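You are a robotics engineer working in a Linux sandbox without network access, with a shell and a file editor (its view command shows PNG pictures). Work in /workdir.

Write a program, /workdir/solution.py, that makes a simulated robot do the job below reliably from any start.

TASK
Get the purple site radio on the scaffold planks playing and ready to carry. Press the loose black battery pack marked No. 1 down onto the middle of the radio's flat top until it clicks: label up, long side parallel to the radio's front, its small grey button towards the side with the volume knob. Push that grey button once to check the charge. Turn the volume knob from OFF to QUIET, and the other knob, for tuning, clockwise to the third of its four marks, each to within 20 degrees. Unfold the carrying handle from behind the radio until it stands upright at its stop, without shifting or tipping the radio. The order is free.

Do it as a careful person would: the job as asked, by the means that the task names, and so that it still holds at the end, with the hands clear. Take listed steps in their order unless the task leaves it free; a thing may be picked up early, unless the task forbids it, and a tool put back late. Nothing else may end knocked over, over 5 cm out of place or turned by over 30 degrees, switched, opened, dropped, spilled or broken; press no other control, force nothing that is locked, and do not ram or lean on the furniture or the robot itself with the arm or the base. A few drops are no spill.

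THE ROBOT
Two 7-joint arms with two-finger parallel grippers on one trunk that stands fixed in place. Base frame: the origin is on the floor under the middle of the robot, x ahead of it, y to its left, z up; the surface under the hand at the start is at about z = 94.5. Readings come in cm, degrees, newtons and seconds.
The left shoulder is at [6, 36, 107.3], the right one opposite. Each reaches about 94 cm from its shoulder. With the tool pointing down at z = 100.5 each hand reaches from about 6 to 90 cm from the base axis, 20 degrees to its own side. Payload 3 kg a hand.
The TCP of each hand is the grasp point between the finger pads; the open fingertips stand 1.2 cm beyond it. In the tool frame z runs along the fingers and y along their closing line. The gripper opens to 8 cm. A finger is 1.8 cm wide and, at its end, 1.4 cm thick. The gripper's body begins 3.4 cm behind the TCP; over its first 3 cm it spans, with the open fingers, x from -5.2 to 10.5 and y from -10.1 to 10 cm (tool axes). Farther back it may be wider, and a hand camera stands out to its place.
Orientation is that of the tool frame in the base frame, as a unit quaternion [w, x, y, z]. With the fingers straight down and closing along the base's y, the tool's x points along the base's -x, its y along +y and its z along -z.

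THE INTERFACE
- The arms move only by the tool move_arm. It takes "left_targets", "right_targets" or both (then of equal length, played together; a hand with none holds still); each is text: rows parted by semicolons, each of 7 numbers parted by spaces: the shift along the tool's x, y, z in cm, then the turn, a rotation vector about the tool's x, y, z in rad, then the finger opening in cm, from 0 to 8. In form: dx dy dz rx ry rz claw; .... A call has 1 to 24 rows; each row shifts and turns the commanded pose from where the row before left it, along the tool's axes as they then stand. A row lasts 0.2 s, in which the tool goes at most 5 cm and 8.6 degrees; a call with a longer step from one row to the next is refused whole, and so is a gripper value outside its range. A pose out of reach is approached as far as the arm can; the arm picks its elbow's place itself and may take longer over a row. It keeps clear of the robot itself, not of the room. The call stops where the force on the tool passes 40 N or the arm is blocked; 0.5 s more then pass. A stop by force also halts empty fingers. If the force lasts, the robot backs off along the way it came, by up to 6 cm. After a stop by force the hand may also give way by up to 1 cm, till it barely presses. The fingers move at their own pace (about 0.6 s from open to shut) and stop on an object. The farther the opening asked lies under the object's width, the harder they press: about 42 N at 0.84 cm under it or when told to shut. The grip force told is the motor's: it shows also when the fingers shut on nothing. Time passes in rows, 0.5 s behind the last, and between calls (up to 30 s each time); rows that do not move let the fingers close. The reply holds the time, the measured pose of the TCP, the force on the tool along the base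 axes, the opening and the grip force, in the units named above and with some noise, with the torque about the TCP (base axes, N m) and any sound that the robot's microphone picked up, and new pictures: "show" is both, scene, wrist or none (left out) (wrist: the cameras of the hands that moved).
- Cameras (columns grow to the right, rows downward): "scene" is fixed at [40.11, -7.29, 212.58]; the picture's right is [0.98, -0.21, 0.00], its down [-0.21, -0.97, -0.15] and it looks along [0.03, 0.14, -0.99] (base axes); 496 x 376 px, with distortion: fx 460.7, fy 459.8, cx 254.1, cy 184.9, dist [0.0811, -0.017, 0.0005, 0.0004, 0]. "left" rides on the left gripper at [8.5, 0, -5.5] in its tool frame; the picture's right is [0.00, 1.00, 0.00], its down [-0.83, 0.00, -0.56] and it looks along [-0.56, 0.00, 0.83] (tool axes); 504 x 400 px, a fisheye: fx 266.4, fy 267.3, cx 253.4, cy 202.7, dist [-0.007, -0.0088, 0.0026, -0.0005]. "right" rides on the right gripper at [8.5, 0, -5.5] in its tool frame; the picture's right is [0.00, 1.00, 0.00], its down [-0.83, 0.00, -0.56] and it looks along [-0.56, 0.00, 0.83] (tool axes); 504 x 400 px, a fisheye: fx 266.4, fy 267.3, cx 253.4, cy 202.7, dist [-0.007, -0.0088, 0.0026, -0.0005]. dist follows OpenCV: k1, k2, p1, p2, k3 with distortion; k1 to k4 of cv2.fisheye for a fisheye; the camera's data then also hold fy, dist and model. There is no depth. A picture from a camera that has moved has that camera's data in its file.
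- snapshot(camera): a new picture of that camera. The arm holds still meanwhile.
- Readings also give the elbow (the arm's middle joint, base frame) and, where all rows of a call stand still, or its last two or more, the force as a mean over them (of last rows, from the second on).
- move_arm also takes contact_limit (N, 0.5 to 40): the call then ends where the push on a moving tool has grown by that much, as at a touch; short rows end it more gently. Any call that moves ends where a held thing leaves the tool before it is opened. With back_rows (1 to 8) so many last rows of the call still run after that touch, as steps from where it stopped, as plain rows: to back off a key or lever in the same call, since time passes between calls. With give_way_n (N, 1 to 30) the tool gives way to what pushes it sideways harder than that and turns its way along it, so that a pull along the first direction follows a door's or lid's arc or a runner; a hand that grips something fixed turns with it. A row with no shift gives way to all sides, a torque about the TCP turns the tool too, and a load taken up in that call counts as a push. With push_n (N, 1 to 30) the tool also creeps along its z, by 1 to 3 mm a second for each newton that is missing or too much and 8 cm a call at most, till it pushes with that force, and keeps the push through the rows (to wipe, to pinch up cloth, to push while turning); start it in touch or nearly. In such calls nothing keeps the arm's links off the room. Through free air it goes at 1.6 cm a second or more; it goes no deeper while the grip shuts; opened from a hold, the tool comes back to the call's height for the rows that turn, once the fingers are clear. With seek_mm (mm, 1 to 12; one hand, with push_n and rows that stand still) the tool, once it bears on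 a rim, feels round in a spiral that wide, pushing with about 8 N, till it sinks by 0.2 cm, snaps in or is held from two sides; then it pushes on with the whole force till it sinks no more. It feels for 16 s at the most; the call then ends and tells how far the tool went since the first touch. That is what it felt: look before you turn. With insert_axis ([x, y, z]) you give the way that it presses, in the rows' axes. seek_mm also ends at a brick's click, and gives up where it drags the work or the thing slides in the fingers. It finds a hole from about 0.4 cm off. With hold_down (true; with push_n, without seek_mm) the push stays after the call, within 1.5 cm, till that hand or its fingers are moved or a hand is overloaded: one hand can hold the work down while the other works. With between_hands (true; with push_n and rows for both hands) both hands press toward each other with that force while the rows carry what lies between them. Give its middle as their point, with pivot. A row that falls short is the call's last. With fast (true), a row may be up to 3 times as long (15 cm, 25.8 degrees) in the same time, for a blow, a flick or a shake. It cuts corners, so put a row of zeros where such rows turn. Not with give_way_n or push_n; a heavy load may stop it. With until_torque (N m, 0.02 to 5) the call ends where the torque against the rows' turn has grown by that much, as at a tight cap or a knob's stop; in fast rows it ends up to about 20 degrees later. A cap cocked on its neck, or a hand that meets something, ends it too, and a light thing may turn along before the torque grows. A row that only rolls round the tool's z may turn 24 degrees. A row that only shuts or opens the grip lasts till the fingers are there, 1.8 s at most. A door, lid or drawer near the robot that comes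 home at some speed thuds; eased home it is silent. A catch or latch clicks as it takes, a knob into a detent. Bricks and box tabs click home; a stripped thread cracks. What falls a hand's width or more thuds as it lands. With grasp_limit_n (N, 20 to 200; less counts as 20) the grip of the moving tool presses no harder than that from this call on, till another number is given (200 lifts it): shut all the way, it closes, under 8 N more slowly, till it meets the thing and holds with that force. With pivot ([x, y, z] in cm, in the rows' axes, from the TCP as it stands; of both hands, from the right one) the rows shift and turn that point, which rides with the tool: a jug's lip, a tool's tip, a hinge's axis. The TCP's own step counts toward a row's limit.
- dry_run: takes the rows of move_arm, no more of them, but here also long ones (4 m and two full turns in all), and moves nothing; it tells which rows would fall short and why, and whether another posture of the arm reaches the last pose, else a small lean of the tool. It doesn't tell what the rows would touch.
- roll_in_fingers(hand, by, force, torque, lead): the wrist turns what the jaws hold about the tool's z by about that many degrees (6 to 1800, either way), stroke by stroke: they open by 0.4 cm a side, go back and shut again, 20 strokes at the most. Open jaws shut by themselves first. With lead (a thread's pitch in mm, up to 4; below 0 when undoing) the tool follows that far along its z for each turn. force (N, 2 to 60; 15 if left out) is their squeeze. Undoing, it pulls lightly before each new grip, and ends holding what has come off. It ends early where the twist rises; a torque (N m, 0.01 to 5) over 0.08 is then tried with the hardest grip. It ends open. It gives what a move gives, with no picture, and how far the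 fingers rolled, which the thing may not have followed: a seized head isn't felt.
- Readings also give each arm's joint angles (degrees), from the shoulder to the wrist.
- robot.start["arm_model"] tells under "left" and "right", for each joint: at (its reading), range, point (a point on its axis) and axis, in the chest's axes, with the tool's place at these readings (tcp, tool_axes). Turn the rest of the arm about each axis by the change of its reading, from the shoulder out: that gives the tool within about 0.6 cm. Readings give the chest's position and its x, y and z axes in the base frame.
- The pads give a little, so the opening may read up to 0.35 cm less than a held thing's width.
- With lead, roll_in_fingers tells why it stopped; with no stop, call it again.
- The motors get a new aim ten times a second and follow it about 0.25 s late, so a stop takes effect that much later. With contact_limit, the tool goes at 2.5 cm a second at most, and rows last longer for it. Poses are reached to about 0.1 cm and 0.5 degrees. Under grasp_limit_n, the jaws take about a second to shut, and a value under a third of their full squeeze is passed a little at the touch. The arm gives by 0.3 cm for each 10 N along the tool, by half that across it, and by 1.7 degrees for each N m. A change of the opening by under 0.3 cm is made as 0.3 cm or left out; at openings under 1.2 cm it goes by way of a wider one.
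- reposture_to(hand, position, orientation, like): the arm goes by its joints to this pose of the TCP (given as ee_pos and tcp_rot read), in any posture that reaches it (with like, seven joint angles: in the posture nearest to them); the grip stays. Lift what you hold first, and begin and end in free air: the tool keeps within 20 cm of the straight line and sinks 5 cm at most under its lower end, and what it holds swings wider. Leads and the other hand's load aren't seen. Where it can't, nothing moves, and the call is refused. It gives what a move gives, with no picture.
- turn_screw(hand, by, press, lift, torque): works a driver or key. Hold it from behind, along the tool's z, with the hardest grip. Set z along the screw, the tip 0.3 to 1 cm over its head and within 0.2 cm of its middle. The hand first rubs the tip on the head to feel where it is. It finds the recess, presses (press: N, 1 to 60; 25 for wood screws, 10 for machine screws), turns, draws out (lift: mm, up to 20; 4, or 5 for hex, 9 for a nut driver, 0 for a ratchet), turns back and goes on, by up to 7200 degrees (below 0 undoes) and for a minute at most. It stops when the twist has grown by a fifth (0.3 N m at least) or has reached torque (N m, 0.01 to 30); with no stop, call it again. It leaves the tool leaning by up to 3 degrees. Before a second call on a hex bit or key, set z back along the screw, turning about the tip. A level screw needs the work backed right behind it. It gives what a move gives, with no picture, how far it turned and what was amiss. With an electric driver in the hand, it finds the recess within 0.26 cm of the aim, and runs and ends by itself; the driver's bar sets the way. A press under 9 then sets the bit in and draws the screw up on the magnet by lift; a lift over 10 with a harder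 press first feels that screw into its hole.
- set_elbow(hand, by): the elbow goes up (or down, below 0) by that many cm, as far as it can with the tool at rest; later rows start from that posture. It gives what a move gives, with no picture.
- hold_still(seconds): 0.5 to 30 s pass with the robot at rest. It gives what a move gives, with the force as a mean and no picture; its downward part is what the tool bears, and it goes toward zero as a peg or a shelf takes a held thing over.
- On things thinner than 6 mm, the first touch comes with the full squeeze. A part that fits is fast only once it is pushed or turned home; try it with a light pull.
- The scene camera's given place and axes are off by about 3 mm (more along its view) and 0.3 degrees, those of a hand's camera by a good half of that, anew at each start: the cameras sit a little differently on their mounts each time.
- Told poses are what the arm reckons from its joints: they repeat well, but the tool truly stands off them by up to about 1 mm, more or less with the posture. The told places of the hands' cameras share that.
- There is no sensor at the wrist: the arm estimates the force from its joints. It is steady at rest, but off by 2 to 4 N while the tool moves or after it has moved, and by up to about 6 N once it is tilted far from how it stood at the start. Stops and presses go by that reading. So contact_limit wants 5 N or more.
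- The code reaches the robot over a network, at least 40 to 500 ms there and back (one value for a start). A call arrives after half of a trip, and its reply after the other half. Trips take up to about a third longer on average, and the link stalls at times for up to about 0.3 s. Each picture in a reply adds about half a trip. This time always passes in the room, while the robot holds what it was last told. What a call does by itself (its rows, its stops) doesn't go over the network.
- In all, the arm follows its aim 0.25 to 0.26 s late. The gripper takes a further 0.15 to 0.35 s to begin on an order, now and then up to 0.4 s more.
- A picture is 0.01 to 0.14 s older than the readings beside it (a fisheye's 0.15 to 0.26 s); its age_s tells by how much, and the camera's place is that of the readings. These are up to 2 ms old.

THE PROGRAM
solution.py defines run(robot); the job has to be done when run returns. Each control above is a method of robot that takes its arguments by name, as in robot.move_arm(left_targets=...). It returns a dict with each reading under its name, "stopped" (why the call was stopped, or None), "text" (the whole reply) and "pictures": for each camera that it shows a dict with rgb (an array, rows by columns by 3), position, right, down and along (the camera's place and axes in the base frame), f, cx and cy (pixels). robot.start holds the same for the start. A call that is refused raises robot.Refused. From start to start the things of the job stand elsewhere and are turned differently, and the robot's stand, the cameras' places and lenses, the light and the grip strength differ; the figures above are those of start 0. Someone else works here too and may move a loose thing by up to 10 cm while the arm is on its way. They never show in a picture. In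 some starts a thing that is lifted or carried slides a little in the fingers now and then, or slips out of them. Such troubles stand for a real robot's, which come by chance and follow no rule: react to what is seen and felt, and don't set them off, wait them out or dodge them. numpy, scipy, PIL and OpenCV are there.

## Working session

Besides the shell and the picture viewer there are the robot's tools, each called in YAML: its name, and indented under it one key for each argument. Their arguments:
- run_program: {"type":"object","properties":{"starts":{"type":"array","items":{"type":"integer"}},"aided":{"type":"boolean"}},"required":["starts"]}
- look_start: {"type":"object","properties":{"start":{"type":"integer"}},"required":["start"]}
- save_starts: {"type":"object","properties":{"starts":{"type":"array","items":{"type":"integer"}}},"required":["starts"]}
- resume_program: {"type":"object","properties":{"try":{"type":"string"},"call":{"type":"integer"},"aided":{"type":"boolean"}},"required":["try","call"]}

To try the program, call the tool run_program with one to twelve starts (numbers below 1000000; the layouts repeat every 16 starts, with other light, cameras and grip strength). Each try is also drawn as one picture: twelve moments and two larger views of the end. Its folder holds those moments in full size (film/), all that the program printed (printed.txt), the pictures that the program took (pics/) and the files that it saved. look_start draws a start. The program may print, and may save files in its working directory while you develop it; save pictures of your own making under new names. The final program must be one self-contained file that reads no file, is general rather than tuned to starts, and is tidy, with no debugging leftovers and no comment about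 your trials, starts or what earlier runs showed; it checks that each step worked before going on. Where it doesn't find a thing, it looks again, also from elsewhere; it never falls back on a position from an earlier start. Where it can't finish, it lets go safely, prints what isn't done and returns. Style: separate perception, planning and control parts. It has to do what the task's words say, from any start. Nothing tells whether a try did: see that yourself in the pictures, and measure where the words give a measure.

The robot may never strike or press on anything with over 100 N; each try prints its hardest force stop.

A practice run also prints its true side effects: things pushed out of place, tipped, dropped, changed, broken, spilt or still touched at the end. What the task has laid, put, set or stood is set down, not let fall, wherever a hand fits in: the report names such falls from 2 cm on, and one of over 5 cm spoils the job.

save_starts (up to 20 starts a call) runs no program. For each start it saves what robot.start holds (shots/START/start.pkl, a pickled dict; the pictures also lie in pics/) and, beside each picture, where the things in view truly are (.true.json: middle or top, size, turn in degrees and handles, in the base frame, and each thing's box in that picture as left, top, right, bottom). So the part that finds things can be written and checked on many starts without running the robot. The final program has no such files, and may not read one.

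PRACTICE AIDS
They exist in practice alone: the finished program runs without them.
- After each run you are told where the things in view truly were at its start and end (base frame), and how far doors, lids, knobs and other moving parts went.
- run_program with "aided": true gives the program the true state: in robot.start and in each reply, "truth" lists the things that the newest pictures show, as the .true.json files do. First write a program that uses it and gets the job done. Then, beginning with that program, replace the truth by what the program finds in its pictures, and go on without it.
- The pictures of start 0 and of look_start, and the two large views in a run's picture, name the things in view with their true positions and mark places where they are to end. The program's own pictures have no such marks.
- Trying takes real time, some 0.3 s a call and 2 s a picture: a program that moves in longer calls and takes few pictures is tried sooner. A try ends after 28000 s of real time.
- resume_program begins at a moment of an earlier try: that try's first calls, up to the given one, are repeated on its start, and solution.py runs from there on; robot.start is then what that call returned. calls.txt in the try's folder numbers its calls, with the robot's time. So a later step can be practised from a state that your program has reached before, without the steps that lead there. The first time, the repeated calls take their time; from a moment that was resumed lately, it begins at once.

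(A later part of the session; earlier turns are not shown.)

```bash
cd /workdir/dev/d; wc -l *; cat 10_base.py 20_see.py
```

```text
    106 10_base.py
    254 20_see.py
     52 25_read.py
    117 28_plan.py
    133 30_arm.py
    375 40_job.py
     45 90_dev.py
      0 old
   1082 total
"""Gets the site radio playing and ready to carry.

Lengths are in cm, angles in degrees, forces in N. The file has four parts: the measures of the things,
perception (pictures to poses and readings), planning (poses to places for the hands) and control.
"""
import itertools
from collections import namedtuple

import cv2
import numpy as np
from scipy.ndimage import gaussian_filter1d
from scipy.spatial.transform import Rotation


# ======================================================================================================
# Geometry and the measures of the things
# ======================================================================================================

X, Y, UP = np.eye(3)


def turn(axis, degrees):
    """Rotation matrix about the axis 'x', 'y' or 'z'."""
    return Rotation.from_euler(axis, degrees, degrees=True).as_matrix()


def wrap(degrees, around=0.0):
    """The same angle, within half a turn of `around`."""
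    return (degrees - around + 180.0) % 360.0 - 180.0 + around


def unit(vectors):
    return vectors / np.linalg.norm(vectors, axis=-1, keepdims=True)


def bearing(vector):
    return np.degrees(np.arctan2(vector[1], vector[0]))


class Pose:
    """A position and an orientation; `a @ b` chains poses, `a @ points` places points."""

    def __init__(self, pos=(0, 0, 0), rot=None):
        self.pos = np.array(pos, float)
        self.rot = np.eye(3) if rot is None else np.array(rot, float)

    @classmethod
    def from_values(cls, values):
        """From a position and turns about x, y and z."""
        return cls(values[:3], Rotation.from_euler("xyz", values[3:], degrees=True).as_matrix())

    def __matmul__(self, other):
        if isinstance(other, Pose):
            return Pose(self @ other.pos, self.rot @ other.rot)
        return np.asarray(other, float) @ self.rot.T + self.pos

    def inverse(self):
        return Pose(-self.rot.T @ self.pos, self.rot.T)

    def shifted(self, by):
        return Pose(self.pos + by, self.rot)

    def raised(self, by):
        return self.shifted(by * UP)

    def at_height(self, z):
        return self.raised(z - self.pos[2])

    def backed(self, by):
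        return self.shifted(-by * self.rot[:, 2])

    def distance(self, other):
        return np.linalg.norm(self.pos - other.pos)

    @property
    def yaw(self):
        return bearing(self.rot[:, 0])


PLANKS_Z = 94.5

# The pack, in its own frame: origin in the middle of its top, x from the button towards the label.
PACK_HEIGHT = 5.8
Face = namedtuple("Face", "width height least_score")  # height when it lies on top; the score of a match to believe
FACES = {"label": Face(7.2, PACK_HEIGHT, 0.55), "side": Face(PACK_HEIGHT, 7.2, 0.63), "base": Face(7.2, 6.3, 0.63)}
LABEL = (-0.5, 4.53, 1.12)  # near end, far end, half width
BUTTON = np.array([-2.0, 0.0, 0.5])
LAMPS = np.array([-4.2, 0.0, 0.0])

# The radio, in its own frame: origin in the middle of its top, x to its back, y to the volume knob's side.
RADIO_TOP_Z = PLANKS_Z + 26.2
CASE_HALF = np.array([8.48, 10.88, 0.0])
CASE_ROUNDING = 1.4
FRAME = (-12.4, 23.5, 13.6)  # front, back (with the folded handle), half width
SEAT = Pose([-2.42, 0, PACK_HEIGHT], turn("z", -90))
FACE_X = -8.5
BEZEL = (5.36, -6.7, -2.74)  # half width, lower and upper edge
GRILLE_Z = -15.45
KNOB_Z = -12.7
POINTER_X = FACE_X - 2.45
KNOBS = {"volume": (5.0, -90, 0), "tuning": (-5.0, -105, 35)}  # y, first mark, mark asked for (clockwise from upright)
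HINGE = np.array([6.2, 0, -2.0])
TUBE_RADIUS = 0.72
HANDLE_TUBES = (((3.0, 8.6), (8.6, 8.6), TUBE_RADIUS),  # from and to (distance from the hinge, y), radius
                ((9.8, 8.2), (14.5, 5.55), TUBE_RADIUS),
                ((15.55, 4.0), (15.55, 0.0), 1.37))


# ======================================================================================================
# Perception
# ======================================================================================================

class Picture:
    """One picture with its lens, its camera's pose and the channels in which the things stand out."""

    def __init__(self, camera, data):
        self.camera, self.data = camera, data
        self.told = Pose(data["position"], np.transpose([data["right"], data["down"], data["along"]]))
        self.pose = self.told
        rgb = cv2.GaussianBlur(np.float32(data["rgb"]), (0, 0), 0.7)
        self.grey = rgb.mean(axis=2) / max(np.median(rgb), 1)
        self.logs = np.log(rgb + 12)
        self.white = self.logs.min(axis=2)
        self.light = (self.white + self.logs[..., 0]) / 2
        self.warm = self.logs @ np.float32([2.0, 0.0, -1.0])
        self.purple = self.logs @ np.float32([0.4, -1.0, 0.6])

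    def pixels(self, points, pose=None):
        """Where points of the base frame lie in the picture."""
        x, y, z = np.moveaxis((pose or self.pose).inverse() @ points, -1, 0)
        data, k = self.data, self.data["dist"]
        if data.get("model") == "fisheye":
            radius = np.hypot(x, y) + 1e-9
            angle = np.minimum(np.arctan2(radius, z), 1.5)
            gain = angle * np.polyval([*k[3::-1], 1], angle ** 2) / radius
            u, v = x * gain, y * gain
        else:
            x, y = x / np.maximum(z, 1), y / np.maximum(z, 1)
            r2 = np.minimum(x * x + y * y, 2)
            gain = np.polyval([k[4], k[1], k[0], 1], r2)
            u = x * gain + 2 * k[2] * x * y + k[3] * (r2 + 2 * x * x)
            v = y * gain + 2 * k[3] * x * y + k[2] * (r2 + 2 * y * y)
        return np.stack([u * data["f"] + data["cx"], v * data["fy"] + data["cy"]], axis=-1)

    def shows(self, pixels, lowest=0.85):
        """Which pixels lie in the picture; for a hand's camera, in its round field and above the hand itself."""
        u, v = np.moveaxis(pixels, -1, 0)
        rows, columns = self.grey.shape
        inside = (u > 3) & (v > 3) & (u < columns - 4) & (v < rows - 4)
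        if self.camera != "scene":
            inside &= (np.hypot(u - self.data["cx"], v - self.data["cy"]) < 1.02 * self.data["f"]) & (v < lowest * rows)
        return inside

    def at(self, channel, points):
        return sample(channel, self.pixels(points))


def sample(channel, pixels):
    flat = np.float32(pixels).reshape(-1, pixels.shape[-2], 2)
    values = cv2.remap(channel, flat, None, cv2.INTER_LINEAR, borderMode=cv2.BORDER_REPLICATE)
    return values.reshape(pixels.shape[:-1] + channel.shape[2:])


def grid(half_x, half_y, step):
    """Points (rows along y, columns along x) of a level patch round the origin."""
    x, y = np.meshgrid(*(step * np.arange(-round(half / step), round(half / step) + 1) for half in (half_x, half_y)))
    return np.stack([x, y, 0 * x], axis=-1)


def match_pattern(picture, channel, pattern, step, middle, span, yaws, contrast):
    """Score and pose of the best match of a level pattern within about `span` of `middle`, at that point's height."""
    rows, columns = pattern.shape
    half = span + step * max(rows, columns) / 2
    pixels = picture.pixels(grid(half, half, step) + middle)
    shown = picture.shows(pixels, lowest=0.67)
    best = (0.0, None)
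    if not shown.any():
        return best
    plan = sample(channel, pixels)
    plan = (plan - np.median(plan[shown])) * shown
    centre = (len(plan) - 1) / 2
    pattern = np.float32((pattern - pattern.mean()) / pattern.std() / pattern.size)
    flat = np.full_like(pattern, 1 / pattern.size)
    for yaw in yaws:
        spin = cv2.getRotationMatrix2D((centre, centre), yaw, 1)
        turned, covered = (cv2.warpAffine(layer, spin, plan.shape) for layer in (plan, np.float32(shown)))
        agreement, mean, square, share = (cv2.matchTemplate(layer, mask, cv2.TM_CCORR) for layer, mask in
                                          ((turned, pattern), (turned, flat), (turned ** 2, flat), (covered, flat)))
        scores = agreement / np.sqrt(np.maximum(square - mean ** 2, 0) + contrast ** 2) * (share > 0.75)
        _, score, _, (column, row) = cv2.minMaxLoc(scores)
        if score > best[0]:
            offset = step * np.array([column + (columns - 1) / 2 - centre, row + (rows - 1) / 2 - centre, 0])
            best = (score, Pose(middle + turn("z", yaw) @ offset, turn("z", yaw)))
    return best


def spot_radio(picture, near, span):
    """Rough pose of the radio by the purple rectangle of its top, or None."""
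    step = 0.4
    inset = (CASE_HALF - np.abs(grid(*CASE_HALF[:2] + 2, step)))[..., :2].min(axis=-1)
    pattern = (inset > 0) - 0.35 * (inset > 2.4)  # the middle counts less, as the pack may lie there
    channel = np.minimum(picture.purple, np.percentile(picture.purple, 97))
    score, pose = match_pattern(picture, channel, pattern, step, np.array([*near[:2], RADIO_TOP_Z]), span,
                                range(-45, 46, 3), contrast=0.03)
    return pose if score > 0.3 else None


def pack_pattern(face, step):
    """A black face of the pack: with button and label, or with its orange stripe or latch and the planks round it."""
    fine, half = 0.025, (5.0, 3.0) if face == "label" else (7.0, 5.0)
    x, y, _ = np.moveaxis(grid(*half, fine), -1, 0)
    if face == "label":
        label = (x > LABEL[0]) & (x < LABEL[1]) & (np.abs(y) < LABEL[2])
        drawing = np.uint8(255 * (label | (np.hypot(x - BUTTON[0], y) < 0.72)))
        for text, column in (("No.", 191), ("1", 321)):
            cv2.putText(drawing, text, (column, 144), cv2.FONT_HERSHEY_SIMPLEX, 2.25, 60, 8)
    else:
        orange = (np.abs(x) < 5.5) & (np.abs(y) < 0.25) if face == "side" else (np.abs(x - 5.7) < 0.4) & (np.abs(y) < 2)
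        drawing = np.select([orange, (np.abs(x) < 5.25) & (np.abs(y) < FACES[face].width / 2 - 0.1)], [255, 0], 75)
    drawing = cv2.GaussianBlur(np.float32(drawing[::-1]), (0, 0), step / fine)
    return cv2.resize(drawing, grid(*half, step).shape[1::-1], interpolation=cv2.INTER_AREA)


def spot_pack(picture, face, near, span):
    """Score and rough pose of a face of the pack that lies on top, as high as `near`."""
    channel, contrast = (picture.light, 0.15) if face == "label" else (picture.warm, 0.1)
    score, pose = match_pattern(picture, channel, pack_pattern(face, 0.25), 0.25, near, span, range(-180, 180, 10), contrast)
    if pose is None:
        return score, pose
    return match_pattern(picture, channel, pack_pattern(face, 0.1), 0.1, pose.pos, 1.0, pose.yaw + np.arange(-8, 9, 2), contrast)


def edge(middle, half, bright_side, spacing):
    """Rows of point, direction and the way to the side that is brighter in the channel, along a straight edge."""
    points = np.linspace(middle - half, middle + half, int(2 * np.linalg.norm(half) / spacing) + 2)
    return np.array([(point, unit(half), bright_side) for point in points])


def rectangle(middle, half_a, half_b, bright_inside, spacing):
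    sides = ((half_a, half_b), (-half_a, half_b), (half_b, half_a), (-half_b, half_a))
    return [edge(middle + out, 0.85 * along, unit(-out if bright_inside else out), spacing) for out, along in sides]


def label_edges(_eye):
    near, far, half = LABEL
    return rectangle(X * (near + far) / 2, X * (far - near) / 2, Y * half, True, 0.25)


def radio_edges(eye):
    """The outline of the radio's rounded case as seen from `eye`, and the borders of the purple on its front."""
    core = CASE_HALF - CASE_ROUNDING
    lines = [(side, UP, (side + UP) * core, along * core) for axis, along in ((X, Y), (Y, X)) for side in (axis, -axis)]
    lines += [(a, b, (a + b) * core - 8 * UP, 6.5 * UP) for a in (X, -X) for b in (Y, -Y)]
    edges = []
    for face, other_face, middle, half in lines:
        before, before_other = (eye - middle) @ face, (eye - middle) @ other_face
        if before * before_other < 0:
            outward = unit(abs(before_other) * face + abs(before) * other_face)
            edges.append(edge(middle + CASE_ROUNDING * outward, half, -outward, 0.7))
    if unit(eye - [FACE_X, 0, -8]) @ X < -0.5:
        half, low, high = BEZEL
        edges += rectangle(np.array([FACE_X, 0, (low + high) / 2]), Y * half, UP * (high - low) / 2, False, 0.5)
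        edges.append(edge(np.array([FACE_X, 0, GRILLE_Z]), 3 * Y, UP, 0.5))
    return edges


def find_steps(channel, pixels, normals, reach):
    """Offset (pixels along the normals) and height of the channel's strongest rise near each pixel."""
    offsets = np.arange(-reach - 3, reach + 3.25, 0.5)
    tangents = normals[:, ::-1] * [1, -1]
    lines = pixels[:, None] + offsets[:, None] * normals[:, None]
    profiles = np.mean([sample(channel, lines + side * tangents[:, None]) for side in (-3, -1.5, 0, 1.5, 3)], axis=0)
    rises = gaussian_filter1d(profiles, 2.0, axis=1, order=1)[:, 5:-5] * 8
    peak = rises[:, 1:-1].argmax(axis=1) + 1
    before, top, after = (rises[np.arange(len(peak)), peak + i] for i in (-1, 0, 1))
    fraction = np.clip((after - before) / np.maximum(4 * top - 2 * before - 2 * after, 1e-9), -1, 1)
    return offsets[5 + peak] + 0.5 * fraction, top * (top >= np.maximum(before, after))


class Tracker:
    """Kalman filter over the poses of the radio and the pack and over the errors of the hand cameras' mounts."""

    SLOTS = {name: np.arange(6) + 6 * i for i, name in enumerate(("left", "right", "radio", "pack"))}
    MODELS = {"radio": (radio_edges, "purple", 0.035, 0.45),  # edges, channel, least rise, share that has to agree
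              "pack": (label_edges, "grey", 0.15, 0.88)}
    ARM_DOUBT = np.array([0.03, 0.03, 0.03, 0.06, 0.06, 0.06])
    LEVEL_DOUBT = np.array([1.5, 1.5, 0.1, 0.15, 0.15, 6.0])
    LEANING_DOUBT = np.array([1.5, 1.5, 1.5, 12.0, 12.0, 6.0])
    DRIFT = np.array([0.1, 0.1, 0.02, 0.1, 0.1, 0.2])

    def __init__(self):
        self.state = np.zeros(24)
        self.cov = np.diag([0.2] * 12 + [0.0] * 12) ** 2

    def pose(self, name):
        return Pose.from_values(self.state[self.SLOTS[name]])

    def correct(self, picture):
        if picture.camera in self.SLOTS:
            picture.pose = picture.told @ self.pose(picture.camera)

    def locate(self, picture, name, rough, second_view=False):
        """Exact pose of a thing at about `rough`, or None. Two views of it also calibrate the camera."""
        slots = self.SLOTS[name]
        start = self.state.copy()
        start[slots] = [*rough.pos, 0, 0, wrap(rough.yaw, start[slots[5]])]
        pose = self._fit(picture, name, self.state, self.cov, start) if second_view else None
        for doubt in (self.LEVEL_DOUBT, self.LEANING_DOUBT) if name == "pack" else (self.LEVEL_DOUBT,):
            cov = self.cov.copy()
            cov[slots, :] = cov[:, slots] = 0
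            cov[slots, slots] = doubt ** 2
            pose = pose or self._fit(picture, name, start, cov, start)
        return pose

    def follow(self, picture, name):
        """Exact pose of a thing that has hardly moved since it was last seen, or None."""
        slots = self.SLOTS[name]
        cov = self.cov.copy()
        cov[slots, slots] += self.DRIFT ** 2
        return self._fit(picture, name, self.state, cov, self.state)

    def _fit(self, picture, name, prior, cov, state):
        """Pull the model's edges onto those of the picture; nothing changes where too few of them agree."""
        edges_from, channel, least_rise, least_share = self.MODELS[name]
        slots = np.r_[self.SLOTS[picture.camera], self.SLOTS[name]]

        def pixels(points, values):
            return picture.pixels(Pose.from_values(values[6:]) @ points, picture.told @ Pose.from_values(values[:6]))

        for reach in REACH if name == "radio" else (0.4, 0.2, 0.15):
            values = state[slots]
            eye = Pose.from_values(values[6:]).inverse() @ (picture.told @ values[:3])
            edges = np.concatenate(edges_from(eye))
            points, along, bright_side = edges[picture.shows(pixels(edges[:, 0], values))].transpose(1, 0, 2)
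            if len(points) < 20:
                return None
            here = pixels(points, values)
            normals = unit(pixels(points + 0.01 * along, values) - here)[:, ::-1] * [1, -1]
            scales = np.sum((pixels(points + 0.01 * bright_side, values) - here) * normals, axis=1) / 0.01
            normals *= np.sign(scales)[:, None]
            offsets, rises = find_steps(getattr(picture, channel), here, normals,
                                        max(2, round(reach * np.median(np.abs(scales)))))
            found = rises > least_rise
            slopes = np.zeros((len(points), len(state)))
            for slot, nudge in zip(slots, np.eye(12) * 0.01):
                slopes[:, slot] = np.sum((pixels(points, values + nudge) - here) * normals, axis=1) / 0.01
            shared = slopes[:, slots[:6]] * self.ARM_DOUBT
            spread = slopes @ cov @ slopes.T + shared @ shared.T
            surprise, misses = offsets + slopes @ (state - prior), offsets / 4
            for _ in range(5):
                noise = np.where(found, 1 + misses ** 2, 1e3) ** 2
                weights = np.linalg.solve(spread + np.diag(noise), surprise)
                misses = noise * weights * found
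            state = prior + cov @ slopes.T @ weights
        if np.mean(found & (np.abs(misses) < 1.2)) < least_share:
            return None
        self.state = state
        self.cov = cov - cov @ slopes.T @ np.linalg.solve(spread + np.diag(noise), slopes @ cov)
        self.correct(picture)
        return self.pose(name)wc: old: Is a directory
```

```bash
cd /workdir/dev/d; cat 25_read.py 28_plan.py 30_arm.py
```

```text
def lamps_lit(picture, pack):
    """Whether the pack's gauge glows green."""
    red, green, blue = picture.at(picture.logs, pack @ (grid(0.6, 2.2, 0.1) + LAMPS)).reshape(-1, 3).T
    return np.percentile(green - np.maximum(red, blue), 75) > 0.2


def label_shows(picture, pack, outward):
    """Whether the white label is on that upright face of a pack that lies on its side."""
    width, height, _ = FACES["side"]
    face = grid(4.5, 2.0, 0.1) @ turn("x", 90) + [0, np.sign(outward @ pack.rot[:, 1]) * width / 2, -height / 2]
    darkest, lightest = np.percentile(picture.at(picture.white, pack @ face), (20, 92))
    return lightest - darkest > 0.7


def display_lit(picture, radio):
    """Whether the radio's display shows bright figures."""
    half, low, high = BEZEL
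    patch = grid((high - low) / 2 - 0.6, half - 0.6, 0.1) @ turn("y", 90) + [FACE_X, 0, (low + high) / 2]
    return np.percentile(picture.at(picture.grey, radio @ patch), 90) > 1.8


def pointer_angle(picture, radio, knob_y):
    """Angle of a knob's white pointer, clockwise from upright, or None if it does not show."""
    patch = grid(0.45, 0.5, 0.05) + 0.75 * X
    angles, scores = np.arange(-180, 180, 2), []
    for angle in angles:
        points = patch @ (turn("x", angle) @ turn("y", -90)).T + [POINTER_X, knob_y, KNOB_Z]
        white = picture.at(picture.white, radio @ points)
        scores.append((white[6:-6] - np.maximum(white[:-12], white[12:])).mean(axis=1).max())
    if max(scores) < 0.45:
        return None
    best = angles[np.argmax(scores)]
    return best + np.average(wrap(angles - best), weights=np.maximum(scores - 0.8 * max(scores), 0))


def handle_angle(picture, radio):
    """Angle of the handle above its folded place by the outline of its tubes, or None if it does not show."""
    eye = radio.inverse() @ picture.pose.pos
    angles, rocking = np.arange(-5, 101), np.linspace(-0.9, 0.3, 7)
    outward = np.array([turn("y", -angle) @ X for angle in angles])[:, None]
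    scores = np.zeros((len(rocking), len(angles)))
    for (near, far, radius), side in itertools.product(HANDLE_TUBES, (1, -1)):
        distance, y = np.linspace(near, far, 12).T[..., None]
        axis = HINGE + distance * outward + side * y * Y
        across = unit(np.cross(axis[:, -1:] - axis[:, :1], eye - axis))
        for (row, shift), rim in itertools.product(enumerate(rocking), (across, -across)):
            inner, outer = (picture.pixels(radio @ (axis + shift * X + rim * (radius + gap))) for gap in (-0.15, 0.15))
            steps = np.abs(sample(picture.logs, inner) - sample(picture.logs, outer)).max(axis=-1)
            scores[row] += np.mean(np.minimum(steps, 0.25) * picture.shows(outer), axis=1) / 12
    return angles[scores.max(axis=0).argmax()] if scores.max() > 0.16 else None


# ======================================================================================================
# Planning
# ======================================================================================================

def pointing_down(heading, lean=0.0):
    """Fingers down; at heading 0 the camera is on the robot's side and a lean points the fingers ahead."""
    return turn("z", heading) @ turn("y", -lean) @ np.diag([-1.0, 1.0, -1.0])


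def heading_of(pose):
    return bearing(pose.rot[:, 1]) - 90


CLEAR_Z = RADIO_TOP_Z + 13.5  # a hand passes over the radio with the pack on it
ABOVE_HANDLE_Z = RADIO_TOP_Z + 21
FINGERTIP = 1.4  # beyond the TCP
GRASP_DEPTH = 1.7  # of the TCP under the pack's top
CARRY_LEAN = 10
WORK_AREA = np.array([55.0, 0.0, PLANKS_Z + PACK_HEIGHT])
SEARCH_SPOTS = ((48, -22), (40, 0), (48, 22), (62, -28), (62, 28))
HAND_OUTLINE = np.array([(x, y, -3.4) for x in (-3.5, 3.5) for y in np.linspace(-10.1, 10.1, 9)]
                        + [(x, y, z) for x in (-5.5, 11) for y in (-4, 4) for z in (-3.4, -9)]
                        + [(x, y, -20) for x in (-5, 5) for y in (-5, 5)])


def lies_on_top(pack):
    return pack.pos[2] > RADIO_TOP_Z


def is_on_seat(radio, pack):
    seat = radio @ SEAT
    return pack.distance(seat) < 0.7 and abs(wrap(pack.yaw - seat.yaw)) < 8


def gaps_to_frame(radio, points):
    """How far points lie outside the radio's front, back, right and left."""
    x, y, _ = np.moveaxis(radio.inverse() @ points, -1, 0)
    front, back, half = FRAME
    return np.stack([front - x, x - back, -half - y, y - half], axis=-1)


def pack_grasp(pack, heading, lean=0.0):
    return pack @ Pose(-GRASP_DEPTH * UP, pointing_down(heading - pack.yaw, lean))


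def pack_view(pack, heading, ahead=0.0):
    return Pose(pack.pos + ahead * turn("z", heading) @ X, pointing_down(heading)).at_height(CLEAR_Z)


def plan_pick(radio, pack, arm):
    """A grasp of the pack on the planks that keeps the hand off the radio, or None."""
    grasp = pack_grasp(pack, wrap(2 * pack.yaw, -60 * arm.side) / 2, CARRY_LEAN)
    return grasp if gaps_to_frame(radio, grasp @ HAND_OUTLINE).max(axis=1).min() > 1.2 else None


def plan_drag(radio, pack, arm, goal=None):
    """Where the fingertips bear on the pack, their opening, and a short stroke: to `goal`, or away from the radio."""
    gaps = gaps_to_frame(radio, pack.pos)
    away = radio.rot @ (-X, X, -Y, Y)[gaps.argmax()] * [1, 1, 0]
    needed = next((d for d in np.arange(0.5, 3, 0.5) if plan_pick(radio, pack.shifted(d * away), arm)), 3.2)
    stroke = 3 * unit((goal.pos - pack.pos) * [1, 1, 0]) if goal else (needed + 0.8) * away
    spot = pack.pos + away * max(4.0 - gaps.max(), 0.0 if goal else -1.0) + 1.6 * UP
    opening = 4 / max(abs(away @ pack.rot[:, 0]), 4 / 7)
    return Pose(spot, pointing_down(bearing(-away), 25)), opening, stroke


def plan_way_up(radio, grasp, arm):
    """The way from a grasp on the planks to just above the near half of the radio's top."""
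    for x, y, heading in ((-1.7, 5, 0), (-1.7, 6.5, 0), (-2.7, 6.5, 15), (-3.7, 6.6, 15), (-5.2, 6.7, 15)):
        put = radio @ Pose([x, y * arm.side, PACK_HEIGHT - GRASP_DEPTH], pointing_down(-heading * arm.side, CARRY_LEAN))
        if arm.reaches(put.raised(3.5)):
            break
    over = next((put.raised(z) for z in np.arange(6, 3.5, -0.5) if arm.reaches(put.raised(z))), put.raised(3.5))
    return grasp.at_height(over.pos[2]), over, put.raised(3)


def plan_turning_place(radio, free_spot, face, arm):
    """Where a fallen pack has room to be tipped either way: beside the radio, abreast of a spot known to be free."""
    place = radio @ Pose([(radio.inverse() @ free_spot)[0] - 3, arm.side * (FRAME[2] + 17), 0])
    return place.at_height(PLANKS_Z + FACES[face].height)


def plan_way_aside(grasp, place):
    """A low way to just above the turning place that goes round the radio."""
    put = pack_grasp(place, place.yaw, CARRY_LEAN)
    lifted = grasp.raised(7)
    return lifted, lifted.shifted(Y * (put.pos - grasp.pos)), put.raised(7), put.raised(3)


def plan_tip(pack, face, way, arm):
    """Where the fingertips bear on the pack, near an upper edge, to tip it that way."""
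    spot = pack.pos + way * (FACES[face].width / 2 - 0.7) + FINGERTIP * UP
    return Pose(spot, pointing_down(wrap(2 * pack.yaw) / 2 - 90 * arm.side))


def top_view(radio, heading):
    return radio @ Pose([1.3 if heading == 0 else 0, 0, CLEAR_Z - RADIO_TOP_Z], pointing_down(heading))


def front_view(radio):
    return radio @ Pose([FACE_X - 7, 0, KNOB_Z], turn("y", -90) @ pointing_down(180))


def knob_pose(radio, y, angle):
    """The ends of the fingers round a knob's bar at `angle`, with the wrist a little higher than the knob."""
    rot = turn("y", 10) @ turn("x", angle) @ turn("y", -90) @ pointing_down(180)
    return (radio @ Pose([FACE_X - 1.8, y, KNOB_Z], rot)).backed(0.7)


def handle_pose(radio, angle, gap=0.0, aside=0.0):
    """Open fingers from the left, the lower one as a peg `gap` behind the handle's side arm at `angle`."""
    rot, swing = turn("x", -70) @ pointing_down(180), turn("y", -angle)
    arm = HINGE + swing @ [11.3, 7.0 + aside, -TUBE_RADIUS - gap]
    peg = arm + 0.9 * np.clip(angle / 15, 0, 1) * X
    return radio @ Pose(peg + 4 * rot[:, 1] * np.sign(rot[2, 1]), rot)


# ======================================================================================================
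# Control
# ======================================================================================================

class Trouble(Exception):
    """A step did not go as planned."""


class Arm:
    """Moves one hand through poses of the base frame."""

    MAX_ROWS = 24
    PARK_JOINTS = [40, -57, -16, 107, -17, 127, 20]  # shoulder turned aside, which leaves the other arm most room

    def __init__(self, robot, hand, readings):
        self.robot, self.hand, self.readings = robot, hand, readings
        self.side = 1 if hand == "left" else -1
        start = robot.start
        self.shoulder = start["chest position"] + np.array(start["arm_model"][hand]["point"][0]) @ start["chest axes"]
        self.home = Pose([24, 42 * self.side, 140], pointing_down(0))
        self.claw = 8.0
        self.heard = ""

    @property
    def pose(self):
        w, x, y, z = self.readings[f"{self.hand}_tcp_rot"]
        return Pose(self.readings[f"{self.hand}_ee_pos"], Rotation.from_quat([x, y, z, w]).as_matrix())

    @property
    def force(self):
        return np.array(self.readings[f"{self.hand}_force"])

    @property
    def width(self):
        return self.readings[f"{self.hand}_grip_width"]

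    @property
    def joints(self):
        return self.readings[f"{self.hand}_joint angles"]

    @property
    def elbow_inside(self):
        """Whether the upper arm has swung over, which brings the forearm across the work."""
        return abs(self.joints[2]) > 90

    def reaches(self, pose):
        """Whether the wrist, 20.7 behind the TCP and 8.8 beside the tool's axis, is within the arm's stretch."""
        along, way = pose.rot[:, 2], self.shoulder - pose.backed(20.7).pos
        return np.hypot(way @ along, np.linalg.norm(np.cross(way, along)) - 8.8) < 70.5

    def leaned_to_reach(self, pose):
        axis = unit(np.cross(pose.pos - self.shoulder, UP))
        for lean in np.radians(np.arange(0, 35, 3)):
            leaned = Pose(pose.pos, Rotation.from_rotvec(axis * lean).as_matrix() @ pose.rot)
            if self.reaches(leaned):
                break
        return leaned

    def drawn_in_to_reach(self, pose):
        inward = unit((self.shoulder - pose.pos) * [1, 1, 0])
        return pose.shifted(inward * next((by for by in range(20) if self.reaches(pose.shifted(by * inward))), 0))

    def _play(self, rows, **options):
        """Run rows; gives why they were stopped, or None."""
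        for rows_of_call in np.array_split(rows, -(-len(rows) // self.MAX_ROWS)):
            targets = "; ".join(" ".join(f"{value:.4f}" for value in (*row, self.claw)) for row in rows_of_call)
            reply = self.robot.move_arm(**{f"{self.hand}_targets": targets}, **options)
            self.readings.update(reply)
            self.heard += "".join(line for line in reply["text"].splitlines() if line.startswith("heard"))
            if reply["stopped"]:
                return reply["stopped"]
        return None

    def move(self, *way, pace=4.5, turn_pace=8.0, **options):
        """Straight through the poses, by at most `pace` cm and `turn_pace` degrees a row; gives why it was stopped."""
        rows, here = [], self.pose
        for goal in way:
            spin, shift = Rotation.from_matrix(here.rot.T @ goal.rot).as_rotvec(), goal.pos - here.pos
            count = 1 + int(max(np.linalg.norm(shift) / pace, np.degrees(np.linalg.norm(spin)) / turn_pace))
            for i in range(count):
                rot = here.rot @ Rotation.from_rotvec(spin * i / count).as_matrix()
                rows.append([*(rot.T @ shift / count), *(spin / count)])
            here = goal
        return self._play(rows, **options)

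    def go(self, *way, within=1.0, **options):
        """A move through free air that has to arrive."""
        for _ in range(3):
            stopped = self.move(*way, **options)
            if stopped or not within < self.pose.distance(way[-1]) < 4:
                break
            way = way[-1:]
        if stopped or self.pose.distance(way[-1]) > 1.0:
            raise Trouble(f"the {self.hand} hand did not get where it was sent ({stopped or 'out of reach'})")

    def travel(self, goal, height=CLEAR_Z, **options):
        """Up to `height`, across while the wrist turns the way that its range allows, then down to the goal."""
        here = self.pose
        start = wrap(heading_of(here), bearing(here.pos - self.shoulder) + self.side * self.joints[6])
        end = wrap(heading_of(goal), -65 * self.side)
        way = [self.drawn_in_to_reach(pose.at_height(max(height, pose.pos[2]))) for pose in (here, goal)]
        if abs(end - start) > 120:
            way.insert(1, Pose((way[0].pos + way[1].pos) / 2, pointing_down((start + end) / 2)))
        self.go(*way, goal, **options)

    def stay(self, rows=1, **options):
        return self._play(np.zeros((rows, 6)), **options)

    def grip(self, claw, **options):
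        self.claw = claw
        self.stay(**options)

    def touch_down(self, depth, limit=6):
        """Sink slowly by at most `depth`; gives whether the hand met something."""
        return self.move(self.pose.raised(-depth), pace=0.12, contact_limit=limit) is not None

    def ease(self):
        """Rise until the hand hardly presses."""
        for _ in range(5):
            self.stay(3)
            if self.force[2] < 5:
                return
            self.move(self.pose.raised((self.force[2] - 3) / 22), pace=0.3)

    def park(self, height=CLEAR_Z):
        """Out of the way of the other arm and of the scene camera."""
        if self.pose.distance(self.home) > 1:
            self.travel(self.home, height)
        if abs(self.joints[0] - self.PARK_JOINTS[0]) > 10:
            self.readings.update(self.robot.reposture_to(hand=self.hand, position=self.home.pos.tolist(),
                                                         orientation=[0, 0, 1, 0], like=self.PARK_JOINTS))
```

```bash
cd /workdir/dev/d; cat 40_job.py
```

```text
class Job:
    """The steps of the job; each looks first and checks what it did."""

    def __init__(self, robot):
        self.robot = robot
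        readings = dict(robot.start)
        self.left, self.right = Arm(robot, "left", readings), Arm(robot, "right", readings)
        self.tracker = Tracker()
        self.radio = None
        self.pack_place = None
        self.clear_z = CLEAR_Z

    def attempt(self, step, tries):
        """Try a step until it works; gives the last trouble or None."""
        for _ in range(tries):
            try:
                return step()
            except (Trouble, self.robot.Refused) as error:
                trouble = error
        return trouble

    def withdraw(self):
        for arm in (self.left, self.right):
            if arm.pose.pos[2] < self.clear_z - 1 and arm.pose.distance(arm.home) > 1:
                if arm.claw == 0:
                    arm.grip(8 if arm.width > 3 else 3)
                arm.move(arm.pose.backed(3), pace=1)
            arm.park(self.clear_z)

    # ---------------------------------------------------------------------------------------- looking

    def look(self, camera):
        self.robot.hold_still(seconds=0.5)
        picture = Picture(camera, self.robot.snapshot(camera=camera)["pictures"][camera])
        self.tracker.correct(picture)
        return picture

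    def look_from(self, arm, pose):
        arm.claw = 8.0
        arm.travel(arm.leaned_to_reach(pose), pose.pos[2])
        return self.look(arm.hand)

    def search_pictures(self):
        """Pictures of the work area: the scene camera's, then the hands' from one spot after the other."""
        self.withdraw()
        yield self.look("scene")
        for x, y in SEARCH_SPOTS:
            arm, other = (self.left, self.right) if y >= 0 else (self.right, self.left)
            other.park(self.clear_z)
            yield self.look_from(arm, Pose([x, y, ABOVE_HANDLE_Z], pointing_down(0)))

    def survey_radio(self):
        """Find the radio and measure its place in two views from above."""
        for picture in self.search_pictures():
            rough = spot_radio(picture, WORK_AREA, 40)
            if rough:
                self.right.park(self.clear_z)
                for second_view, heading in enumerate((0, -90)):
                    view = top_view(rough, heading)
                    close = self.look_from(self.left, view.at_height(self.clear_z))
                    rough = spot_radio(close, rough.pos, 12)
                    self.radio = rough and self.tracker.locate(close, "radio", rough, second_view)
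                    if not self.radio:
                        break
                else:
                    return
        raise Trouble("the radio was not found")

    def see_pack(self, arm, view, near, face="label", second_view=False):
        """The pose of the pack's upper face from a view over `near`, or None."""
        picture = self.look_from(arm, view)
        for span, least_score in ((2.5, 0.5), (12, FACES[face].least_score)):
            score, pack = spot_pack(picture, face, near.pos, span)
            if score > least_score and face == "label":
                pack = self.tracker.locate(picture, "pack", pack, second_view)
            if score > least_score and pack:
                if lies_on_top(pack):
                    self.radio = self.tracker.follow(picture, "radio") or self.radio
                return pack
        return None

    def pack_guesses(self, picture):
        """Upper faces and rough poses that the pack may have, the likeliest first."""
        areas = [("label", WORK_AREA, 45), ("label", self.radio @ (PACK_HEIGHT * UP), 9)]
        if self.pack_place:
            areas += [(face, self.pack_place.at_height(PLANKS_Z + FACES[face].height).pos, 24) for face in ("side", "base")]
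        guesses = sorted(((*spot_pack(picture, face, near, span), face) for face, near, span in areas), key=lambda g: -g[0])
        return [(face, rough) for score, rough, face in guesses if score > FACES[face].least_score]

    def find_pack(self):
        """The pack's pose and upper face, on the planks or on the radio, and the arm that has come over it."""
        for picture in self.search_pictures():
            for face, pack in self.pack_guesses(picture):
                on_left = lies_on_top(pack) or pack.pos[1] > self.radio.pos[1] + 5
                arm, other = (self.left, self.right) if on_left else (self.right, self.left)
                other.park(self.clear_z)
                for second_view, heading in enumerate((0,) if lies_on_top(pack) else (-90 * arm.side, 0)):
                    pack = pack and self.see_pack(arm, pack_view(pack, heading), pack, face, second_view)
                if pack:
                    self.pack_place = self.pack_place or pack
                    return pack, face, arm
        raise Trouble("the pack was not found")

    # ----------------------------------------------------------------------------------- the battery

    def fit_pack(self):
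        self.survey_radio()
        for _ in range(6):
            pack, face, arm = self.find_pack()
            if lies_on_top(pack):
                return self.seat(pack)
            grasp = self.pick(arm, pack, face)
            if face == "label":
                self.carry(arm, face, grasp, plan_way_up(self.radio, grasp, arm))
                arm.go(arm.pose.shifted([-8, 12 * arm.side, 2]))
            else:
                place = plan_turning_place(self.radio, self.pack_place.pos, face, arm)
                self.carry(arm, face, grasp, plan_way_aside(grasp, place))
                self.tip_over(arm, place, face)
        raise Trouble("the pack does not come to lie on the radio")

    def look_closer(self, arm, above, pack, face="label"):
        """Come down to `above`, turning only where the hand is clear of the radio, and see the pack from there."""
        if arm.elbow_inside:
            arm.park()
        if abs(wrap(heading_of(above) - heading_of(arm.pose))) > 10 or arm.pose.distance(above) > 6:
            arm.travel(above.at_height(max(CLEAR_Z, above.pos[2])))
        arm.claw = 8.0
        arm.go(above, pace=2)
        pack = self.see_pack(arm, above, pack, face)
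        if not pack:
            raise Trouble("the pack is no longer where it was seen")
        return pack

    def pick(self, arm, pack, face):
        """Grip the pack on the planks, first drawing it clear of whatever is in the way; gives the grasp."""
        goal = None
        for _ in range(8):
            grasp = None if goal else plan_pick(self.radio, pack, arm)
            above = grasp.raised(13).shifted(-4 * grasp.rot[:, 0]) if grasp else plan_drag(self.radio, pack, arm)[0].raised(6)
            expected, pack = pack, self.look_closer(arm, above, pack, face)
            if pack.distance(expected) > 1.5:
                continue
            if not grasp:
                pack, goal = self.drag(arm, pack, goal), None
            elif grasp := plan_pick(self.radio, pack, arm):
                if self.take(arm, pack, face, grasp):
                    return grasp
                goal = plan_turning_place(self.radio, self.pack_place.pos, face, arm)
        raise Trouble("the pack is hemmed in")

    @staticmethod
    def stroke(arm, touch, by, push):
        """Bear on the pack's top with the fingertips and move them along."""
        if not arm.move(touch.raised(0.6), pace=0.3, contact_limit=6):
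            arm.touch_down(1.4)
        arm.stay(4, push_n=push)
        arm.move(arm.pose.shifted(by), pace=0.35, push_n=push)

    def drag(self, arm, pack, goal):
        """Slide the pack a little way; gives where it should lie then."""
        touch, arm.claw, by = plan_drag(self.radio, pack, arm, goal)
        self.stroke(arm, touch, by, push=11)
        arm.go(arm.pose.raised(6), pace=1.5)
        return pack.shifted(by)

    def tip_over(self, arm, pack, face):
        """Give a fallen pack a quarter turn about its long axis, the way that brings its label up."""
        above = Pose(pack.pos + 4 * arm.side * Y, pointing_down(pack.yaw - 90 * arm.side)).raised(12)
        pack = self.look_closer(arm, above, pack, face)
        outward = pack.rot[:, 1] * np.sign(arm.side * pack.rot[1, 1])
        way = outward if face == "side" and not label_shows(self.look(arm.hand), pack, outward) else -outward
        touch = plan_tip(pack, face, way, arm)
        arm.claw = 4.0
        arm.go(touch.raised(4), pace=2)
        self.stroke(arm, touch, 2.6 * way, push=18)
        arm.move(arm.pose.shifted(3.7 * way - 1.8 * UP))  # in one row, which swings it past its balance
        arm.go(arm.pose.raised(8), pace=1.5)

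    def take(self, arm, pack, face, grasp):
        """Put the fingers round the pack and shut them; gives False if they meet something on their way."""
        before = grasp.shifted(4 * pack.rot[:, 2])
        arm.go(before, within=0.1)
        if arm.move(grasp, pace=0.3, contact_limit=8):
            arm.go(before, pace=1)
            return False
        arm.grip(0, grasp_limit_n=200)
        self.check_hold(arm, face)
        return True

    @staticmethod
    def check_hold(arm, face="label"):
        if abs(arm.width - FACES[face].width) > 0.5:
            raise Trouble("the pack is not in the fingers")

    def set_down(self, arm, face="label"):
        """Lower the pack until it stands flat, and let go."""
        arm.touch_down(arm.pose.pos[2] - PLANKS_Z)
        self.check_hold(arm, face)
        arm.stay(4, push_n=12)
        arm.ease()
        arm.grip(8)
        arm.go(arm.pose.backed(4.5), pace=1)

    def carry(self, arm, face, grasp, way):
        """Carry the pack along the way and set it down there, or back where it was if the way is blocked."""
        try:
            arm.go(grasp.raised(3), pace=1)
            arm.go(*way, pace=3)
        except Trouble:
            self.check_hold(arm, face)
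            arm.move(grasp.at_height(arm.pose.pos[2]), grasp.raised(3), pace=2, contact_limit=15)
            self.set_down(arm, face)
            raise
        self.set_down(arm, face)

    def seat(self, pack):
        """Move the pack that lies on the radio's top onto its seat and press until it snaps in."""
        arm = self.left
        pack = self.look_closer(arm, arm.leaned_to_reach(pack_view(pack, pack.yaw)), pack)
        if "snap" in arm.heard and is_on_seat(self.radio, pack):
            return
        if not self.take(arm, pack, "label", pack_grasp(pack, pack.yaw)):
            raise Trouble("the fingers met something on their way round the pack")
        seated, gripped_width = self.radio @ SEAT @ pack.inverse() @ arm.pose, arm.width
        arm.heard = ""
        try:
            arm.travel(seated.raised(2), max(seated.pos[2], arm.pose.pos[2]) + 2, pace=1, turn_pace=6)
            for options in ({}, {"seek_mm": 8}):
                arm.go(seated.raised(2), within=0.1, pace=0.5)
                arm.touch_down(2.8)
                if arm.pose.distance(seated) > 0.7 or abs(arm.width - gripped_width) > 0.1:
                    raise Trouble("the pack has slid in the fingers")
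                arm.stay(15, push_n=30, **options)
                if "snap" in arm.heard:
                    break
        except Trouble:
            self.check_hold(arm)
            self.set_down(arm)
            raise
        arm.ease()
        arm.grip(8)
        arm.go(arm.pose.raised(4), pace=1)
        if "snap" not in arm.heard:
            raise Trouble("the pack did not click in")
        self.see_seated_pack()

    def see_seated_pack(self):
        seat = self.radio @ SEAT
        pack = self.see_pack(self.left, pack_grasp(seat, seat.yaw).raised(9), seat)
        if not pack or not is_on_seat(self.radio, pack):
            raise Trouble("the pack is not seen on its seat")
        return pack

    def check_charge(self):
        """Push the pack's button once."""
        arm = self.left
        self.survey_radio()
        pack = self.see_seated_pack()
        arm.grip(0, grasp_limit_n=20)
        touch = Pose(pack @ BUTTON + FINGERTIP * UP, pointing_down(pack.yaw))
        arm.go(touch.raised(0.6), within=0.1, pace=2)
        arm.heard = ""
        for limit in (9, 18):
            if "click" not in arm.heard:
                arm.touch_down(1.4, limit)
        arm.go(touch.raised(5), pace=1)
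        if not lamps_lit(self.look(arm.hand), pack) and "click" not in arm.heard:
            raise Trouble("the gauge did not light")

    # ------------------------------------------------------------------------------------- the knobs

    def set_knobs(self):
        """Turn both knobs to their marks with the arm that has room before the radio, and see that it plays."""
        self.survey_radio()
        self.left.park(self.clear_z)
        arm = self.right if self.radio.pos[1] > 0 else self.left
        ready = Pose([30, 20 * arm.side, CLEAR_Z], pointing_down(180))
        arm.claw = 3.0
        arm.travel(ready)
        front = front_view(self.radio)
        arm.go(front.at_height(RADIO_TOP_Z + 7))
        try:
            picture = self.see_front(arm)
            for name, (y, first_mark, mark) in KNOBS.items():
                for turns_left in (2, 1, 0):
                    angle = pointer_angle(picture, self.radio, y)
                    if angle is not None and abs(angle - mark) < 10:
                        break
                    if angle is None or not turns_left:
                        raise Trouble(f"the {name} knob is not seen at its mark")
                    self.turn_knob(arm, y, max(angle, first_mark), mark)
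                    picture = self.see_front(arm)
            if not display_lit(picture, self.radio):
                raise Trouble("the radio's display stays dark")
        finally:
            if arm.claw == 0:
                arm.grip(3.0)
                arm.move(arm.pose.backed(3.5), pace=1)
            arm.move(Pose(arm.pose.pos, front.rot).at_height(RADIO_TOP_Z + 7), ready)

    def see_front(self, arm):
        arm.go(front_view(self.radio), pace=3)
        picture = self.look(arm.hand)
        radio = self.tracker.follow(picture, "radio")
        if not radio:
            raise Trouble("the radio's front is not where it was expected")
        self.radio = radio
        return picture

    def turn_knob(self, arm, y, start, end):
        grasp = knob_pose(self.radio, y, start)
        arm.go(grasp.backed(2.8))
        arm.go(grasp.backed(1.6), within=0.1)
        if arm.move(grasp, pace=0.3, contact_limit=8) and arm.pose.distance(grasp) > 0.6:
            arm.move(arm.pose.backed(2), pace=1)
            raise Trouble("the fingers met something on their way round the knob")
        arm.grip(0, grasp_limit_n=20)
        if 0.5 < arm.width < 1.8:
            arm.move(knob_pose(self.radio, y, end).backed(arm.pose.distance(grasp)), turn_pace=6)
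        arm.grip(3.0)
        arm.go(arm.pose.backed(2.8), pace=1)

    # ------------------------------------------------------------------------------------ the handle

    def raise_handle(self):
        """Lift the handle with one finger behind its side arm until it meets its stop."""
        arm = self.left
        self.survey_radio()
        beside = handle_pose(self.radio, 0, 1.2, 5)
        arm.travel(Pose(beside.pos + [-8, 6, 10], pointing_down(self.radio.yaw - 180, -15)), self.clear_z)
        arm.go(beside, pace=3)
        self.clear_z = ABOVE_HANDLE_Z
        try:
            for sweeps_left in (2, 1, 0):
                angle = handle_angle(self.look(arm.hand), self.radio)
                if angle is not None and angle > 89:
                    break
                if angle is None or not sweeps_left:
                    raise Trouble("the handle is not seen upright")
                self.sweep_handle(arm, max(angle, 0))
        finally:
            arm.move(Pose(arm.pose.backed(4).pos, turn("x", -35) @ pointing_down(180)).at_height(ABOVE_HANDLE_Z))
            arm.move(arm.pose.shifted([-10, 10, 0]))

    def sweep_handle(self, arm, start):
        arm.go(handle_pose(self.radio, start, 1.2, 5), pace=2)
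        arm.go(handle_pose(self.radio, start, 1.2), pace=1, contact_limit=8)
        angles = np.linspace(start, 88, 10)
        stopped = arm.move(*(handle_pose(self.radio, angle) for angle in angles), pace=0.5, contact_limit=14)
        if not stopped:
            back = self.radio.rot[:, 0]
            pushes = [arm.force @ back]
            for angle in np.arange(89, 98):  # past upright, as the radio rocks forward a little under the raised handle
                arm.move(handle_pose(self.radio, angle), pace=0.15)
                arm.stay(3)
                pushes.append(arm.force @ back)
                if pushes[-1] > np.median(pushes) + 3.5:
                    break
        here = arm.pose.shifted(self.radio.rot @ [1.2, 0, -0.3])
        arm.go(here, here.shifted(6 * self.radio.rot[:, 1]), pace=1)


def run(robot):
    job = Job(robot)
    for what, step, tries in (("the battery pack is not fitted", job.fit_pack, 12),
                              ("the charge is not checked", job.check_charge, 2),
                              ("the radio is not set and playing", job.set_knobs, 3),
                              ("the handle is not raised", job.raise_handle, 3),
                              ("the hands are not parked", job.withdraw, 3)):
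        trouble = job.attempt(step, tries)
        if trouble:
            print(f"Not done: {what}: {trouble}")
```

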